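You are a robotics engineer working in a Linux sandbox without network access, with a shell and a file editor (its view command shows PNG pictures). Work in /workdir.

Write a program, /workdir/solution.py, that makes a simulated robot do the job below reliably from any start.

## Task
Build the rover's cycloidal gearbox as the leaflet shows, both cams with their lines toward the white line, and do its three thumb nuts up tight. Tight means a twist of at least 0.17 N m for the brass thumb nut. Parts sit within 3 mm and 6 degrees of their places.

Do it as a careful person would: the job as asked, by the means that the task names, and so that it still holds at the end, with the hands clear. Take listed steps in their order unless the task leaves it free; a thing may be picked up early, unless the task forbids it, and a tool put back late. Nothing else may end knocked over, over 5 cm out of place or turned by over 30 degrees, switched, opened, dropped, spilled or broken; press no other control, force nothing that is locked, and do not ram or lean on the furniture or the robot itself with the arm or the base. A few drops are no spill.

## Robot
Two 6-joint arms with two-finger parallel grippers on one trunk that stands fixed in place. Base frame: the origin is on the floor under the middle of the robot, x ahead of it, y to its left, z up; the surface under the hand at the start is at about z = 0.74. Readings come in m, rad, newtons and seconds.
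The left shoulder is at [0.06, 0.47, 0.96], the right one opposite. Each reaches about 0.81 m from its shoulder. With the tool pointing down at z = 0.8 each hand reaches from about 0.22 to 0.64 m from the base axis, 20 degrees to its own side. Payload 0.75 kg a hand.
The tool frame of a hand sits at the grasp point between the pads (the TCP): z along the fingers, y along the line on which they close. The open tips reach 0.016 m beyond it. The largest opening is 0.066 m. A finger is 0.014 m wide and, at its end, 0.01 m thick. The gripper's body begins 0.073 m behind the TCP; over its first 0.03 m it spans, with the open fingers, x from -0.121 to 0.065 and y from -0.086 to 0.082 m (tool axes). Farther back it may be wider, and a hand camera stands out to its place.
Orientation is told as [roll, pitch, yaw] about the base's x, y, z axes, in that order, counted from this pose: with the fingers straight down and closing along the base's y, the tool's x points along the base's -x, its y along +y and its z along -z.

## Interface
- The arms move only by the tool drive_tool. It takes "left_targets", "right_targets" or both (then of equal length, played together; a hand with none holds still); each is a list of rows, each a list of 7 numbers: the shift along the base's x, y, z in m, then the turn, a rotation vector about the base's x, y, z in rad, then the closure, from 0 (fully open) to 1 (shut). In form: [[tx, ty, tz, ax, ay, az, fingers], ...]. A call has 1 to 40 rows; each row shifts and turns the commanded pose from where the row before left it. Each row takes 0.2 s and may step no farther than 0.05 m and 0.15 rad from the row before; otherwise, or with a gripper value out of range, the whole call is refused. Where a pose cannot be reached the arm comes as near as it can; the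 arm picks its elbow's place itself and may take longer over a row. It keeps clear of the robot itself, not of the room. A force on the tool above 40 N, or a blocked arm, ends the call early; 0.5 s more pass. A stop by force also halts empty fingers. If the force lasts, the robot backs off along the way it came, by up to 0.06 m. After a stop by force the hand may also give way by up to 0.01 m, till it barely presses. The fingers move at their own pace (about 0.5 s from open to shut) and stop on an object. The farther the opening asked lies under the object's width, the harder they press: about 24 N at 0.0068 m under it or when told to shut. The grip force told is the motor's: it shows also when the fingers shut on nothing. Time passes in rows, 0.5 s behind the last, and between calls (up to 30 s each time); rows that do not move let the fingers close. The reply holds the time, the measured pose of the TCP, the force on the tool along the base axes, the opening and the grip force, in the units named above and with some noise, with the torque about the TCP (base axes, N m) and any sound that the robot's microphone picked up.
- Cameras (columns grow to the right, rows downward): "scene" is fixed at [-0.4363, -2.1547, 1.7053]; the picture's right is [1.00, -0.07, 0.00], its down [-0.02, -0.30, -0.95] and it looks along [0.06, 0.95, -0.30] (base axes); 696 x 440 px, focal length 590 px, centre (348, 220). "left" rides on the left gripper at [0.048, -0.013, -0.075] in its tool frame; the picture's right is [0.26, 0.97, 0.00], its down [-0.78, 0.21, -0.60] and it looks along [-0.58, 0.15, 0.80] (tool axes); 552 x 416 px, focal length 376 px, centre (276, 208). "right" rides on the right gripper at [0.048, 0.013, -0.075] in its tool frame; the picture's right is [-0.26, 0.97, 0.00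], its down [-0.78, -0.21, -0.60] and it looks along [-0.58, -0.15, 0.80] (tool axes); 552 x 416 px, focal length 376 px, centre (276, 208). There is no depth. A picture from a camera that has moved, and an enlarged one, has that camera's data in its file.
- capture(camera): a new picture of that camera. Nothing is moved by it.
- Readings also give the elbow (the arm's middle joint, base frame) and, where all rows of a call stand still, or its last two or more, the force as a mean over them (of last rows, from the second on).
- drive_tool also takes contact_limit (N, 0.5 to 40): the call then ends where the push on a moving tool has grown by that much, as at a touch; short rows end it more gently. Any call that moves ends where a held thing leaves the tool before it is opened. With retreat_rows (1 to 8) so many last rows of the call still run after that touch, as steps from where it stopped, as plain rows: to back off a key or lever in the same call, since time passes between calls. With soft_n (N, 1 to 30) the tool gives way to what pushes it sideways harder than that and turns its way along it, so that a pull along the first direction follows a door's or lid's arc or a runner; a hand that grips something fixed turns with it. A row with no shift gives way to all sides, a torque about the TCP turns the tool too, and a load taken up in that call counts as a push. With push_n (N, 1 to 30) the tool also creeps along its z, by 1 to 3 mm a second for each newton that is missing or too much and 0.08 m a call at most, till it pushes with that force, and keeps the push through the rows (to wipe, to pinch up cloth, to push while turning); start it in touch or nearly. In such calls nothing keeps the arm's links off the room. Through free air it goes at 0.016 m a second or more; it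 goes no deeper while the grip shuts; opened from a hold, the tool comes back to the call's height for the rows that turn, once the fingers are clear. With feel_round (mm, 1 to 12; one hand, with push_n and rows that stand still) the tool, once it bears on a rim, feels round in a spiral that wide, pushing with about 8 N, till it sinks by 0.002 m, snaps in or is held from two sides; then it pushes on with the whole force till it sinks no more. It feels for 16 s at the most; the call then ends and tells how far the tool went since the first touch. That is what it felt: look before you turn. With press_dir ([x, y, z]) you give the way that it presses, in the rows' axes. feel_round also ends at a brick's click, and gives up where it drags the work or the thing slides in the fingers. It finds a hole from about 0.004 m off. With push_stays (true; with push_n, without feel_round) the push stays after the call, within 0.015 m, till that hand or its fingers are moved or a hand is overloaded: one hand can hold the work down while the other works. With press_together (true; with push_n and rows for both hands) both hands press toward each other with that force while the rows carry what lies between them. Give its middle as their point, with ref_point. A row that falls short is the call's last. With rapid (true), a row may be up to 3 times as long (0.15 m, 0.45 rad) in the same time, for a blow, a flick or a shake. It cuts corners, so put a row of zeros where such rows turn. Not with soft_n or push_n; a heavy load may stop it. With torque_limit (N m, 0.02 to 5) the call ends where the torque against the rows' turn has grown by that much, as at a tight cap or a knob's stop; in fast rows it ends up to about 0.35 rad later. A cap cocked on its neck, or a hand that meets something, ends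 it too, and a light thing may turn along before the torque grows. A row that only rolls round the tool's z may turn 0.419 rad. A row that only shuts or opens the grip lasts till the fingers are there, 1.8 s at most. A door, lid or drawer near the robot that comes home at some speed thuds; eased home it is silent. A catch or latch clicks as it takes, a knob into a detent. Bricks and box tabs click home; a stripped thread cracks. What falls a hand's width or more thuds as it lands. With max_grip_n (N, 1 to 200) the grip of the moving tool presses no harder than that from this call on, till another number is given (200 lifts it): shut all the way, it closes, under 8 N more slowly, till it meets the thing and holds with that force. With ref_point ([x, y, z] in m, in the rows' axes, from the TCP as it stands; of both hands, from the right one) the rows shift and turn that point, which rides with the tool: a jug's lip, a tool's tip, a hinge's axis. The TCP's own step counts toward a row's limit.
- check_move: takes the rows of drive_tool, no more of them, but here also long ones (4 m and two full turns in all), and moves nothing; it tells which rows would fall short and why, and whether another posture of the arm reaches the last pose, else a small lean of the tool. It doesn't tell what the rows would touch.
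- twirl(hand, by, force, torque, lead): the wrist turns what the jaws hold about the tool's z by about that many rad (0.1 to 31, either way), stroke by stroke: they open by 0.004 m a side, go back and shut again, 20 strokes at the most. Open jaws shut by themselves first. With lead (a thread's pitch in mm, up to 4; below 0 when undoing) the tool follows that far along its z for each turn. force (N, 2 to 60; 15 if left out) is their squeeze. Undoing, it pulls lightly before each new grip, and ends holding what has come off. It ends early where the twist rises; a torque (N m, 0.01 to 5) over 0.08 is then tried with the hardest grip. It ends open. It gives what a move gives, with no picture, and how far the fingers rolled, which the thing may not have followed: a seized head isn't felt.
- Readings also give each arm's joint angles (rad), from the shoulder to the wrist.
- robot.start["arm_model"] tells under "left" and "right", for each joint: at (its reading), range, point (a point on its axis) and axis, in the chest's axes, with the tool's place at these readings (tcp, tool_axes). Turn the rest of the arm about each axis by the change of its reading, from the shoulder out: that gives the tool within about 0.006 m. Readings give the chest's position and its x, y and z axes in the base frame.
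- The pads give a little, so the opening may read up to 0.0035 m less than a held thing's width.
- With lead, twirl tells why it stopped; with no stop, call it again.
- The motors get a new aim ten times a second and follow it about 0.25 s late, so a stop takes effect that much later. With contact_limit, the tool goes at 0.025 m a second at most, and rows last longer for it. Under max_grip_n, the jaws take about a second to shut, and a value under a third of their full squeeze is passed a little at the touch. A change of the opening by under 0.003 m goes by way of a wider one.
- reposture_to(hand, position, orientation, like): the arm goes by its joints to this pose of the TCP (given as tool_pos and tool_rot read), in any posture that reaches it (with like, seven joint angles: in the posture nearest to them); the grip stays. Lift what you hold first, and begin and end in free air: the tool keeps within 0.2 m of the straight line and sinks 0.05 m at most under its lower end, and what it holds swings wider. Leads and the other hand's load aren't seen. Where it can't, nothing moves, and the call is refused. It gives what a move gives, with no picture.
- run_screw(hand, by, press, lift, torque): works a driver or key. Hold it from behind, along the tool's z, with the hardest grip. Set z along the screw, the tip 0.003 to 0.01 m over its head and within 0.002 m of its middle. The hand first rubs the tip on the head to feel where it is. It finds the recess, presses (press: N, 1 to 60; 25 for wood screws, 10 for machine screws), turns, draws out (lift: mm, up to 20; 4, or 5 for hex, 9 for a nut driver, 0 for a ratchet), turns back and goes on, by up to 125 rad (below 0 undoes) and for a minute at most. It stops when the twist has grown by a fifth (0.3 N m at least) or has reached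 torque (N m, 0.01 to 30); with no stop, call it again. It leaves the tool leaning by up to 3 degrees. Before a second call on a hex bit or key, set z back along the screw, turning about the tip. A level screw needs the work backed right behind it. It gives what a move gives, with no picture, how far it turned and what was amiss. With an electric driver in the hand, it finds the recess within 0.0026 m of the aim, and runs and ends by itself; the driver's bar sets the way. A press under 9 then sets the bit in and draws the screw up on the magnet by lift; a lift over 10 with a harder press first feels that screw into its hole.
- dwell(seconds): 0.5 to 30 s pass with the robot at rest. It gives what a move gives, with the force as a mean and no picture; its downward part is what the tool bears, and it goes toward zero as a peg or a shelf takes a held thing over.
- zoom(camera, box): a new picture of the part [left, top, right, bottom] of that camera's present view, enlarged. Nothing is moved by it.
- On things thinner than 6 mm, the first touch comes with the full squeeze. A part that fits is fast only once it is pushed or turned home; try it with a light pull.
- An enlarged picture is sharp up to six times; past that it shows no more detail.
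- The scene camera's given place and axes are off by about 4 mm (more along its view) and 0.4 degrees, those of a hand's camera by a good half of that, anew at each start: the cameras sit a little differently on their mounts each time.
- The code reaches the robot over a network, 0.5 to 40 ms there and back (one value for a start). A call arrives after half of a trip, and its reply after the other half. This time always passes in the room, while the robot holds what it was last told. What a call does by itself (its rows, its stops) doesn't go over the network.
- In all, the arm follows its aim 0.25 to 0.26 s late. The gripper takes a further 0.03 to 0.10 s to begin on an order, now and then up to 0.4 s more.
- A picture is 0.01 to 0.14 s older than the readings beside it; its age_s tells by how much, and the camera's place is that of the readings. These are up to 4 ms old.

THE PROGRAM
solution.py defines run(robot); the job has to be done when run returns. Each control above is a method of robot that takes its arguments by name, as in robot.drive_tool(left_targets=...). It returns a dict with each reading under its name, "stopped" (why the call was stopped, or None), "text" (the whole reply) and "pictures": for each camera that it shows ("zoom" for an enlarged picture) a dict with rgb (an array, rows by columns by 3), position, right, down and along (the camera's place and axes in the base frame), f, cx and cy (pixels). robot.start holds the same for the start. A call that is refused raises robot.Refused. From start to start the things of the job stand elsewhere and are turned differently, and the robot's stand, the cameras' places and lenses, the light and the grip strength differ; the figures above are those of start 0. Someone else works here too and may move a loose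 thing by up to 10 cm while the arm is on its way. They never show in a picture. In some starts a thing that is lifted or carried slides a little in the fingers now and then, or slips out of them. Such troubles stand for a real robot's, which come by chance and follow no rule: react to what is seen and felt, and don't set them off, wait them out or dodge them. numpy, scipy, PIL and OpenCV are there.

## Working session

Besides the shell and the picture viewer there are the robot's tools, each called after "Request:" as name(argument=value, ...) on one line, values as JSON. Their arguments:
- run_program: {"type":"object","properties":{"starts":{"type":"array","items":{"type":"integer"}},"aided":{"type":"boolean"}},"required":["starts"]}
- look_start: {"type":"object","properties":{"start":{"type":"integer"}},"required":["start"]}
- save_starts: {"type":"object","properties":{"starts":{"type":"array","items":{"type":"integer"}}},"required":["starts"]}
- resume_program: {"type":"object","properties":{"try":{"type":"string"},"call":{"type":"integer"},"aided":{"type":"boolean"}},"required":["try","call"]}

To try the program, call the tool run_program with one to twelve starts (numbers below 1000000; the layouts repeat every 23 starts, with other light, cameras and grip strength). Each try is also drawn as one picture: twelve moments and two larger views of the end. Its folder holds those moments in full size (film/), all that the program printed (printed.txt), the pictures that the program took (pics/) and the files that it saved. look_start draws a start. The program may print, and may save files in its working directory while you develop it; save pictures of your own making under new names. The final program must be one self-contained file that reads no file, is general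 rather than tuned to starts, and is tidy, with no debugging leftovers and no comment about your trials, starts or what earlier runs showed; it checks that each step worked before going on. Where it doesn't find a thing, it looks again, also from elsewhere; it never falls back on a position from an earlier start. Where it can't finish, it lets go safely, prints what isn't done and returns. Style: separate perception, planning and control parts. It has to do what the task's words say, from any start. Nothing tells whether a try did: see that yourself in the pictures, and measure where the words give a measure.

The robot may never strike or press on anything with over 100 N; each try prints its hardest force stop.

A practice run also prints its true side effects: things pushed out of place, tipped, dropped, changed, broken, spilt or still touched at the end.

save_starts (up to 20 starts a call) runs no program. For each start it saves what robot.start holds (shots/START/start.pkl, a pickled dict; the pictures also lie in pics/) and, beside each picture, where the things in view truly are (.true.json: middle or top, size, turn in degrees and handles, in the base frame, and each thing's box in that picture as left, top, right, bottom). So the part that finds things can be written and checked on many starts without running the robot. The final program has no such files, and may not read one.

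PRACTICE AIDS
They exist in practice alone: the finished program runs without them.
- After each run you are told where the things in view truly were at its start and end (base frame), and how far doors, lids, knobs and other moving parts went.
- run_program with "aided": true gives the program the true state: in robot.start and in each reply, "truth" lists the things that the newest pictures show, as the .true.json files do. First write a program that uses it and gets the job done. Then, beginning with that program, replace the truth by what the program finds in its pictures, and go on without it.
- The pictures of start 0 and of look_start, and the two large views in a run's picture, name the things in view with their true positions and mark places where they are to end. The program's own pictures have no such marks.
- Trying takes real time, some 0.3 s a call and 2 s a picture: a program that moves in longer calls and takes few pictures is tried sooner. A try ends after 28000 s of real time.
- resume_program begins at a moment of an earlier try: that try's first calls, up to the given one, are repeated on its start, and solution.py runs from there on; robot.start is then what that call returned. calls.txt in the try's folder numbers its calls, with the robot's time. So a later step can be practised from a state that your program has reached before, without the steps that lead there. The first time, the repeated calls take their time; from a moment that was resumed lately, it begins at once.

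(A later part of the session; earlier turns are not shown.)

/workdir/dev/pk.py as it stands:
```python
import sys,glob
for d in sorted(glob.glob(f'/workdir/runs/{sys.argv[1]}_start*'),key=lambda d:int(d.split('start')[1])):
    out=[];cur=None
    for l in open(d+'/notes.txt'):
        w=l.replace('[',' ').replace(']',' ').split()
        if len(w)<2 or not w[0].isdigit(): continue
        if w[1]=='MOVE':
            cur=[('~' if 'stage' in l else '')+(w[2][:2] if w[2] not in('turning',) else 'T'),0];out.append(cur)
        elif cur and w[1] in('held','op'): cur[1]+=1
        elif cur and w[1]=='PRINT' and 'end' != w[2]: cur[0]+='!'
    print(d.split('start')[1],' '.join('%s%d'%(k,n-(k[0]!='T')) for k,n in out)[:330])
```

Request:
run_program(starts=[0,1,3,4,5,7,8,9,10,11])

```text
start 0: the program ran to its end; ended at 980 s after 485 calls; force stops 0; side effects: none; picture: runs/038_start0/film.png
truly, at the start (base frame, m): ball bearing middle [0.329, -0.073, 0.744], turned 72.0 degrees; orange lobed disc middle [0.398, 0.292, 0.744], turned 38.0 degrees; red cam middle [0.395, -0.195, 0.744], turned -34.0 degrees; ball bearing middle [0.514, -0.304, 0.744], turned -61.0 degrees; blue lobed disc middle [0.49, -0.219, 0.744], turned 167.0 degrees; white roller middle [0.478, 0.301, 0.751], turned 126.0 degrees; white roller middle [0.567, 0.367, 0.751], turned 75.0 degrees; white roller middle [0.519, 0.246, 0.751], turned -129.0 degrees; white roller middle [0.321, 0.126, 0.751], turned 136.0 degrees; white roller middle [0.548, 0.123, 0.751], turned -97.0 degrees; white roller middle [0.648, 0.239, 0.751], turned 3.0 degrees; white roller middle [0.373, 0.077, 0.751], turned -170.0 degrees; output hub middle [0.431, 0.158, 0.763], turned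 -77.0 degrees; green gearbox cover middle [0.402, -0.416, 0.744], turned 160.0 degrees; brass thumb nut middle [0.607, 0.016, 0.748], turned -168.0 degrees; brass thumb nut middle [0.362, 0.18, 0.748], turned 2.0 degrees
truly, at the end (base frame, m): orange lobed disc middle [0.449, -0.052, 0.8], turned -89.0 degrees; blue lobed disc middle [0.449, -0.047, 0.808], turned -151.0 degrees; white roller middle [0.42, -0.074, 0.807], turned 6.0 degrees; white roller middle [0.466, -0.015, 0.807], turned 126.0 degrees; white roller middle [0.487, -0.041, 0.807], turned -122.0 degrees; white roller middle [0.48, -0.073, 0.807], turned -35.0 degrees; white roller middle [0.45, -0.088, 0.807], turned -150.0 degrees; output hub middle [0.45, -0.049, 0.821], turned -29.0 degrees; green gearbox cover middle [0.456, -0.04, 0.822], turned 150.0 degrees; brass thumb nut middle [0.607, 0.016, 0.748], turned -168.0 degrees; brass thumb nut middle [0.48, -0.102, 0.84], turned -64.0 degrees; gearbox leaflet middle [0.768, -0.059, 0.873], turned -81.0 degrees
136 18 parts [449.88 -45.3 ]
183 the left arm: stopped in row 9 (left hand): the held thing left the tool; the command
485 Traceback File "solution.py", line 2046, in <lambda>
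    traced(Hand,'stroke',lambda o,h,n,*a:note(' stroke',float(o[0]),float(o[1]),float(n.turned/TURN)))
                                                                    ~~~~~^^^^^^
TypeError: float() argument must be a string or a real number, not 'list'

start 1: the program ran to its end; ended at 835 s after 415 calls; force stops 0; side effects: none; picture: runs/038_start1/film.png
truly, at the start (base frame, m): gold cam middle [0.549, -0.134, 0.744], turned 163.0 degrees; ball bearing middle [0.322, 0.073, 0.744], turned -142.0 degrees; orange lobed disc middle [0.321, 0.289, 0.744], turned -61.0 degrees; red cam middle [0.401, 0.188, 0.744], turned 38.0 degrees; ball bearing middle [0.368, -0.289, 0.744], turned 153.0 degrees; blue lobed disc middle [0.489, -0.212, 0.744], turned 93.0 degrees; white roller middle [0.451, 0.128, 0.751], turned -108.0 degrees; white roller middle [0.56, 0.127, 0.751], turned 87.0 degrees; white roller middle [0.644, 0.238, 0.751], turned -99.0 degrees; white roller middle [0.475, 0.312, 0.751], turned 172.0 degrees; white roller middle [0.373, 0.015, 0.751], turned -149.0 degrees; white roller middle [0.525, 0.119, 0.751], turned 98.0 degrees; white roller middle [0.44, 0.212, 0.751], turned -47.0 degrees; output hub middle [0.516, 0.239, 0.763], turned -120.0 degrees; green gearbox cover middle [0.55, -0.373, 0.744], turned -162.0 degrees; brass thumb nut middle [0.367, -0.048, 0.748], turned -79.0 degrees
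truly, at the end (base frame, m): orange lobed disc middle [0.499, -0.003, 0.8], turned 89.0 degrees; blue lobed disc middle [0.5, 0.002, 0.808], turned 89.0 degrees; white roller middle [0.53, -0.024, 0.807], turned 80.0 degrees; white roller middle [0.517, 0.034, 0.807], turned -70.0 degrees; white roller middle [0.5, -0.038, 0.807], turned -115.0 degrees; white roller middle [0.537, 0.009, 0.807], turned 89.0 degrees; output hub middle [0.499, -0.001, 0.821], turned -151.0 degrees; green gearbox cover middle [0.505, 0.009, 0.822], turned 150.0 degrees; brass thumb nut middle [0.53, -0.052, 0.84], turned 142.0 degrees; brass thumb nut middle [0.613, 0.042, 0.748], turned -166.0 degrees; gearbox leaflet middle [0.804, 0.028, 0.873], turned -100.0 degrees
99 18 parts [500.6   -4.55]
415 Traceback File "solution.py", line 2046, in <lambda>
    traced(Hand,'stroke',lambda o,h,n,*a:note(' stroke',float(o[0]),float(o[1]),float(n.turned/TURN)))
                                                                    ~~~~~^^^^^^
TypeError: float() argument must be a string or a real number, not 'list'

start 3: the program ran to its end; ended at 1190 s after 535 calls; force stops 0; side effects: none; picture: runs/038_start3/film.png
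truly, at the start (base frame, m): gold cam middle [0.406, 0.128, 0.744], turned 10.0 degrees; ball bearing middle [0.575, 0.052, 0.744], turned -144.0 degrees; orange lobed disc middle [0.641, 0.266, 0.744], turned 17.0 degrees; red cam middle [0.492, -0.303, 0.744], turned -90.0 degrees; ball bearing middle [0.349, -0.394, 0.744], turned 139.0 degrees; blue lobed disc middle [0.328, -0.157, 0.744], turned -130.0 degrees; white roller middle [0.669, 0.096, 0.751], turned 40.0 degrees; white roller middle [0.393, 0.172, 0.751], turned 180.0 degrees; white roller middle [0.435, 0.023, 0.751], turned -65.0 degrees; white roller middle [0.596, -0.038, 0.751], turned 68.0 degrees; white roller middle [0.446, 0.087, 0.751], turned -63.0 degrees; white roller middle [0.531, 0.167, 0.751], turned 27.0 degrees; white roller middle [0.468, 0.225, 0.751], turned 84.0 degrees; output hub middle [0.342, -0.029, 0.763], turned 32.0 degrees; green gearbox cover middle [0.546, -0.419, 0.744], turned -64.0 degrees; brass thumb nut middle [0.5, -0.212, 0.748], turned -102.0 degrees
truly, at the end (base frame, m): white roller middle [0.596, -0.038, 0.751], turned 68.0 degrees; green gearbox cover middle [0.546, -0.419, 0.744], turned -64.0 degrees; brass thumb nut middle [0.5, -0.212, 0.748], turned -102.0 degrees; brass thumb nut middle [0.654, -0.123, 0.748], turned -111.0 degrees; brass thumb nut middle [0.348, -0.245, 0.748], turned -103.0 degrees; gearbox leaflet middle [0.818, -0.114, 0.873], turned -83.0 degrees
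100 18 parts [ 498.78 -105.83]
138 the ball bearing is no longer where it was seen.
463 the left arm: it fell short of a pose.
469 the left arm: it fell short of a pose.
475 the left arm: it fell short of a pose.
481 the left arm: it fell short of a pose.
535 Not done the roller could not be fitted

start 4: the program ran to its end; ended at 843 s after 409 calls; force stops 0; side effects: none; picture: runs/038_start4/film.png
truly, at the start (base frame, m): gold cam middle [0.514, -0.139, 0.744], turned 120.0 degrees; ball bearing middle [0.517, 0.305, 0.744], turned 77.0 degrees; orange lobed disc middle [0.608, 0.346, 0.744], turned -136.0 degrees; red cam middle [0.576, -0.065, 0.744], turned 103.0 degrees; ball bearing middle [0.326, -0.233, 0.744], turned -58.0 degrees; blue lobed disc middle [0.59, -0.155, 0.744], turned -34.0 degrees; white roller middle [0.386, 0.344, 0.751], turned 66.0 degrees; white roller middle [0.367, 0.144, 0.751], turned 104.0 degrees; white roller middle [0.405, 0.146, 0.751], turned -99.0 degrees; white roller middle [0.392, 0.187, 0.751], turned -65.0 degrees; white roller middle [0.65, 0.107, 0.751], turned -21.0 degrees; white roller middle [0.502, 0.175, 0.751], turned 115.0 degrees; white roller middle [0.312, 0.378, 0.751], turned -18.0 degrees; output hub middle [0.412, 0.452, 0.763], turned 39.0 degrees; green gearbox cover middle [0.488, -0.375, 0.744], turned -36.0 degrees; brass thumb nut middle [0.306, 0.028, 0.748], turned 31.0 degrees
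truly, at the end (base frame, m): orange lobed disc middle [0.45, -0.002, 0.8], turned -151.0 degrees; blue lobed disc middle [0.45, 0.002, 0.808], turned 29.0 degrees; white roller middle [0.48, -0.024, 0.807], turned 127.0 degrees; white roller middle [0.433, 0.035, 0.807], turned -131.0 degrees; white roller middle [0.466, 0.034, 0.807], turned -118.0 degrees; white roller middle [0.42, -0.024, 0.807], turned -101.0 degrees; white roller middle [0.45, -0.038, 0.807], turned 70.0 degrees; white roller middle [0.487, 0.008, 0.807], turned 176.0 degrees; output hub middle [0.45, 0.0, 0.821], turned -31.0 degrees; green gearbox cover middle [0.438, 0.0, 0.822], turned -90.0 degrees; brass thumb nut middle [0.48, -0.052, 0.84], turned -80.0 degrees; gearbox leaflet middle [0.788, -0.028, 0.873], turned -90.0 degrees
101 18 parts [445.01   1.11]
409 Traceback File "solution.py", line 2046, in <lambda>
    traced(Hand,'stroke',lambda o,h,n,*a:note(' stroke',float(o[0]),float(o[1]),float(n.turned/TURN)))
                                                                    ~~~~~^^^^^^
TypeError: float() argument must be a string or a real number, not 'list'

start 5: the program ran to its end; ended at 908 s after 435 calls; force stops 0; side effects: none; picture: runs/038_start5/film.png
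truly, at the start (base frame, m): gold cam middle [0.507, 0.317, 0.744], turned -7.0 degrees; ball bearing middle [0.319, -0.024, 0.744], turned -19.0 degrees; orange lobed disc middle [0.528, 0.162, 0.744], turned -102.0 degrees; red cam middle [0.511, -0.175, 0.744], turned 24.0 degrees; blue lobed disc middle [0.587, 0.053, 0.744], turned -120.0 degrees; white roller middle [0.439, 0.364, 0.751], turned 36.0 degrees; white roller middle [0.555, 0.354, 0.751], turned 91.0 degrees; white roller middle [0.308, 0.042, 0.751], turned 147.0 degrees; output hub middle [0.491, 0.258, 0.763], turned 169.0 degrees; green gearbox cover middle [0.388, -0.284, 0.744], turned 126.0 degrees; brass thumb nut middle [0.444, 0.132, 0.748], turned -64.0 degrees; brass thumb nut middle [0.361, -0.128, 0.748], turned 85.0 degrees; brass thumb nut middle [0.61, -0.073, 0.748], turned 171.0 degrees; gearbox leaflet middle [0.766, -0.061, 0.873], turned -83.0 degrees
truly, at the end (base frame, m): orange lobed disc middle [0.45, -0.002, 0.8], turned -152.0 degrees; blue lobed disc middle [0.45, 0.002, 0.808], turned -92.0 degrees; white roller middle [0.48, -0.024, 0.807], turned -172.0 degrees; white roller middle [0.434, 0.035, 0.807], turned 10.0 degrees; white roller middle [0.487, 0.009, 0.807], turned 67.0 degrees; white roller middle [0.42, -0.024, 0.807], turned -178.0 degrees; white roller middle [0.466, 0.035, 0.807], turned 69.0 degrees; white roller middle [0.45, -0.038, 0.807], turned -153.0 degrees; output hub middle [0.449, 0.0, 0.821], turned 149.0 degrees; green gearbox cover middle [0.455, 0.009, 0.822], turned 150.0 degrees; brass thumb nut middle [0.48, -0.052, 0.84], turned -47.0 degrees; brass thumb nut middle [0.61, -0.073, 0.748], turned 171.0 degrees; gearbox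 leaflet middle [0.766, -0.061, 0.873], turned -83.0 degrees
122 18 parts [452.68  -5.74]
435 Traceback File "solution.py", line 2046, in <lambda>
    traced(Hand,'stroke',lambda o,h,n,*a:note(' stroke',float(o[0]),float(o[1]),float(n.turned/TURN)))
                                                                    ~~~~~^^^^^^
TypeError: float() argument must be a string or a real number, not 'list'

start 7: the program ran to its end; ended at 895 s after 334 calls; force stops 0; side effects: none; picture: runs/038_start7/film.png
truly, at the start (base frame, m): gold cam middle [0.538, 0.048, 0.744], turned 42.0 degrees; ball bearing middle [0.455, 0.174, 0.744], turned 10.0 degrees; orange lobed disc middle [0.249, 0.114, 0.744], turned -106.0 degrees; red cam middle [0.456, -0.286, 0.744], turned -20.0 degrees; ball bearing middle [0.312, -0.316, 0.744], turned -124.0 degrees; blue lobed disc middle [0.261, -0.166, 0.744], turned 90.0 degrees; white roller middle [0.337, 0.231, 0.751], turned -95.0 degrees; white roller middle [0.291, 0.238, 0.751], turned -32.0 degrees; white roller middle [0.31, 0.294, 0.751], turned 162.0 degrees; white roller middle [0.393, 0.042, 0.751], turned -70.0 degrees; white roller middle [0.434, 0.314, 0.751], turned 150.0 degrees; white roller middle [0.46, 0.038, 0.751], turned -62.0 degrees; white roller middle [0.529, 0.13, 0.751], turned 55.0 degrees; output hub middle [0.541, -0.038, 0.763], turned -91.0 degrees; green gearbox cover middle [0.432, -0.457, 0.744], turned -67.0 degrees; brass thumb nut middle [0.327, 0.076, 0.748], turned -170.0 degrees
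truly, at the end (base frame, m): ball bearing middle [0.4, -0.097, 0.808], turned -47.0 degrees; orange lobed disc middle [0.4, -0.103, 0.8], turned -90.0 degrees; red cam middle [0.4, -0.098, 0.808], turned -91.0 degrees; ball bearing middle [0.399, -0.103, 0.8], turned -149.0 degrees; blue lobed disc middle [0.292, -0.187, 0.747], turned 105.0 degrees; white roller middle [0.529, 0.13, 0.751], turned 55.0 degrees; output hub middle [0.541, -0.038, 0.763], turned -91.0 degrees; green gearbox cover middle [0.432, -0.457, 0.744], turned -67.0 degrees; brass thumb nut middle [0.327, 0.076, 0.748], turned -170.0 degrees; brass thumb nut middle [0.542, -0.23, 0.748], turned 12.0 degrees; brass thumb nut middle [0.29, -0.034, 0.748], turned -133.0 degrees; gearbox leaflet middle [0.736, -0.108, 0.873], turned -77.0 degrees
101 18 parts [401.1  -98.33]
169 the orange disc is no longer where it was seen.
253 the right arm: stopped in row 9 (right hand): the held thing left the tool; the comma
261 the blue disc is no longer where it was seen.
267 the blue disc is no longer where it was seen.
275 the blue disc is not where it was seen.
334 Not done the blue disc could not be fitted

start 8: the program ran to its end; ended at 1054 s after 498 calls; force stops 0; side effects: none; picture: runs/038_start8/film.png
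truly, at the start (base frame, m): gold cam middle [0.32, -0.183, 0.744], turned -106.0 degrees; ball bearing middle [0.356, 0.251, 0.744], turned 107.0 degrees; orange lobed disc middle [0.588, -0.071, 0.744], turned -73.0 degrees; ball bearing middle [0.358, -0.257, 0.744], turned 82.0 degrees; blue lobed disc middle [0.357, -0.364, 0.744], turned 171.0 degrees; white roller middle [0.42, 0.096, 0.751], turned 88.0 degrees; white roller middle [0.426, 0.359, 0.751], turned -13.0 degrees; white roller middle [0.411, 0.15, 0.751], turned -10.0 degrees; white roller middle [0.292, 0.266, 0.751], turned 25.0 degrees; white roller middle [0.563, 0.057, 0.751], turned 70.0 degrees; white roller middle [0.404, 0.211, 0.751], turned 165.0 degrees; white roller middle [0.4, 0.313, 0.751], turned -62.0 degrees; output hub middle [0.48, 0.255, 0.763], turned 92.0 degrees; green gearbox cover middle [0.518, -0.406, 0.744], turned -64.0 degrees; brass thumb nut middle [0.399, -0.19, 0.748], turned 15.0 degrees; brass thumb nut middle [0.573, -0.168, 0.748], turned 177.0 degrees
truly, at the end (base frame, m): orange lobed disc middle [0.45, -0.051, 0.8], turned 89.0 degrees; blue lobed disc middle [0.451, -0.047, 0.808], turned -30.0 degrees; white roller middle [0.45, -0.088, 0.807], turned 120.0 degrees; white roller middle [0.467, -0.015, 0.807], turned -2.0 degrees; white roller middle [0.42, -0.074, 0.807], turned 119.0 degrees; white roller middle [0.487, -0.041, 0.807], turned 23.0 degrees; white roller middle [0.48, -0.074, 0.807], turned 56.0 degrees; output hub middle [0.45, -0.05, 0.821], turned 29.0 degrees; green gearbox cover middle [0.439, -0.05, 0.822], turned -90.0 degrees; brass thumb nut middle [0.48, -0.102, 0.84], turned -2.0 degrees; brass thumb nut middle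 [0.573, -0.168, 0.748], turned 177.0 degrees; gearbox leaflet middle [0.765, -0.028, 0.873], turned -98.0 degrees
122 18 parts [452.42 -51.98]
125 the gold cam is no longer where it was seen.
498 Traceback File "solution.py", line 2046, in <lambda>
    traced(Hand,'stroke',lambda o,h,n,*a:note(' stroke',float(o[0]),float(o[1]),float(n.turned/TURN)))
                                                                    ~~~~~^^^^^^
TypeError: float() argument must be a string or a real number, not 'list'

start 9: the program ran to its end; ended at 983 s after 474 calls; force stops 0; side effects: none; picture: runs/038_start9/film.png
truly, at the start (base frame, m): gold cam middle [0.351, 0.038, 0.744], turned -59.0 degrees; ball bearing middle [0.379, -0.08, 0.744], turned -158.0 degrees; orange lobed disc middle [0.525, 0.405, 0.744], turned 57.0 degrees; red cam middle [0.608, -0.127, 0.744], turned 27.0 degrees; ball bearing middle [0.537, -0.115, 0.744], turned -133.0 degrees; blue lobed disc middle [0.403, -0.229, 0.744], turned 87.0 degrees; white roller middle [0.454, 0.359, 0.751], turned 22.0 degrees; white roller middle [0.372, 0.25, 0.751], turned 106.0 degrees; white roller middle [0.407, 0.324, 0.751], turned 169.0 degrees; white roller middle [0.374, 0.204, 0.751], turned 27.0 degrees; white roller middle [0.434, 0.407, 0.751], turned 80.0 degrees; white roller middle [0.572, 0.242, 0.751], turned -76.0 degrees; white roller middle [0.527, 0.319, 0.751], turned -152.0 degrees; output hub middle [0.432, 0.471, 0.763], turned -92.0 degrees; green gearbox cover middle [0.517, -0.291, 0.744], turned 90.0 degrees; brass thumb nut middle [0.598, 0.369, 0.748], turned -17.0 degrees
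truly, at the end (base frame, m): orange lobed disc middle [0.5, 0.048, 0.8], turned 29.0 degrees; blue lobed disc middle [0.499, 0.053, 0.808], turned 88.0 degrees; white roller middle [0.537, 0.059, 0.807], turned 11.0 degrees; output hub middle [0.499, 0.051, 0.821], turned -151.0 degrees; green gearbox cover middle [0.505, 0.06, 0.822], turned 150.0 degrees; brass thumb nut middle [0.53, -0.002, 0.84], turned -149.0 degrees; gearbox leaflet middle [0.775, 0.02, 0.873], turned -97.0 degrees; solder reel middle [0.26, -0.755, 0.755], turned -110.0 degrees
106 18 parts [497.88  51.26]
251 the left arm: stopped in row 9 (left hand): the held thing left the tool; the command
474 Traceback File "solution.py", line 2046, in <lambda>
    traced(Hand,'stroke',lambda o,h,n,*a:note(' stroke',float(o[0]),float(o[1]),float(n.turned/TURN)))
                                                                    ~~~~~^^^^^^
TypeError: float() argument must be a string or a real number, not 'list'

start 10: the program ran to its end; ended at 947 s after 468 calls; force stops 0; side effects: none; picture: runs/038_start10/film.png
truly, at the start (base frame, m): gold cam middle [0.509, 0.299, 0.744], turned 17.0 degrees; ball bearing middle [0.657, 0.125, 0.744], turned -75.0 degrees; orange lobed disc middle [0.481, 0.191, 0.744], turned 85.0 degrees; red cam middle [0.561, -0.203, 0.744], turned 47.0 degrees; ball bearing middle [0.367, -0.128, 0.744], turned 96.0 degrees; blue lobed disc middle [0.466, -0.206, 0.744], turned 22.0 degrees; white roller middle [0.514, 0.391, 0.751], turned -92.0 degrees; white roller middle [0.469, 0.259, 0.751], turned 55.0 degrees; white roller middle [0.412, 0.082, 0.751], turned 39.0 degrees; white roller middle [0.589, 0.252, 0.751], turned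 141.0 degrees; white roller middle [0.355, 0.075, 0.751], turned 112.0 degrees; white roller middle [0.418, 0.25, 0.751], turned 106.0 degrees; output hub middle [0.664, -0.073, 0.763], turned 172.0 degrees; green gearbox cover middle [0.654, -0.352, 0.744], turned -148.0 degrees; brass thumb nut middle [0.354, -0.279, 0.748], turned -102.0 degrees; brass thumb nut middle [0.385, -0.048, 0.748], turned 31.0 degrees
truly, at the end (base frame, m): orange lobed disc middle [0.499, -0.002, 0.8], turned 91.0 degrees; blue lobed disc middle [0.5, 0.002, 0.808], turned 147.0 degrees; white roller middle [0.53, -0.024, 0.807], turned 113.0 degrees; white roller middle [0.537, 0.008, 0.807], turned 122.0 degrees; white roller middle [0.517, 0.034, 0.807], turned 167.0 degrees; white roller middle [0.5, -0.038, 0.807], turned 143.0 degrees; white roller middle [0.47, -0.024, 0.807], turned 45.0 degrees; output hub middle [0.5, 0.0, 0.821], turned 149.0 degrees; green gearbox cover middle [0.505, 0.009, 0.822], turned 150.0 degrees; brass thumb nut middle [0.354, -0.279, 0.748], turned -102.0 degrees; brass thumb nut middle [0.53, -0.052, 0.84], turned -75.0 degrees; brass thumb nut middle [0.668, -0.141, 0.748], turned 21.0 degrees; gearbox leaflet middle [0.823, 0.063, 0.873], turned -85.0 degrees
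105 18 parts [497.16   4.35]
468 Traceback File "solution.py", line 2046, in <lambda>
    traced(Hand,'stroke',lambda o,h,n,*a:note(' stroke',float(o[0]),float(o[1]),float(n.turned/TURN)))
                                                                    ~~~~~^^^^^^
TypeError: float() argument must be a string or a real number, not 'list'

start 11: the program ran to its end; ended at 902 s after 429 calls; force stops 0; side effects: none; picture: runs/038_start11/film.png
truly, at the start (base frame, m): gold cam middle [0.472, 0.276, 0.744], turned 49.0 degrees; ball bearing middle [0.586, 0.187, 0.744], turned -10.0 degrees; orange lobed disc middle [0.354, 0.291, 0.744], turned 173.0 degrees; ball bearing middle [0.562, -0.077, 0.744], turned -115.0 degrees; blue lobed disc middle [0.347, -0.078, 0.744], turned -147.0 degrees; white roller middle [0.351, 0.186, 0.751], turned 133.0 degrees; white roller middle [0.323, 0.433, 0.751], turned 150.0 degrees; white roller middle [0.395, 0.36, 0.751], turned 19.0 degrees; white roller middle [0.361, 0.486, 0.751], turned 155.0 degrees; white roller middle [0.529, 0.317, 0.751], turned -12.0 degrees; white roller middle [0.45, 0.224, 0.751], turned -119.0 degrees; output hub middle [0.58, 0.115, 0.763], turned 127.0 degrees; green gearbox cover middle [0.431, -0.228, 0.744], turned -112.0 degrees; brass thumb nut middle [0.475, 0.322, 0.748], turned -23.0 degrees; brass thumb nut middle [0.489, -0.12, 0.748], turned 81.0 degrees
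truly, at the end (base frame, m): orange lobed disc middle [0.449, 0.049, 0.8], turned 91.0 degrees; blue lobed disc middle [0.451, 0.052, 0.808], turned -150.0 degrees; white roller middle [0.487, 0.058, 0.807], turned 9.0 degrees; output hub middle [0.451, 0.05, 0.821], turned 150.0 degrees; green gearbox cover middle [0.456, 0.059, 0.822], turned 150.0 degrees; brass thumb nut middle [0.48, -0.002, 0.84], turned -39.0 degrees; gearbox leaflet middle [0.776, 0.12, 0.873], turned -104.0 degrees
110 18 parts [450.    50.13]
429 Traceback File "solution.py", line 2046, in <lambda>
    traced(Hand,'stroke',lambda o,h,n,*a:note(' stroke',float(o[0]),float(o[1]),float(n.turned/TURN)))
                                                                    ~~~~~^^^^^^
TypeError: float() argument must be a string or a real number, not 'list'
```

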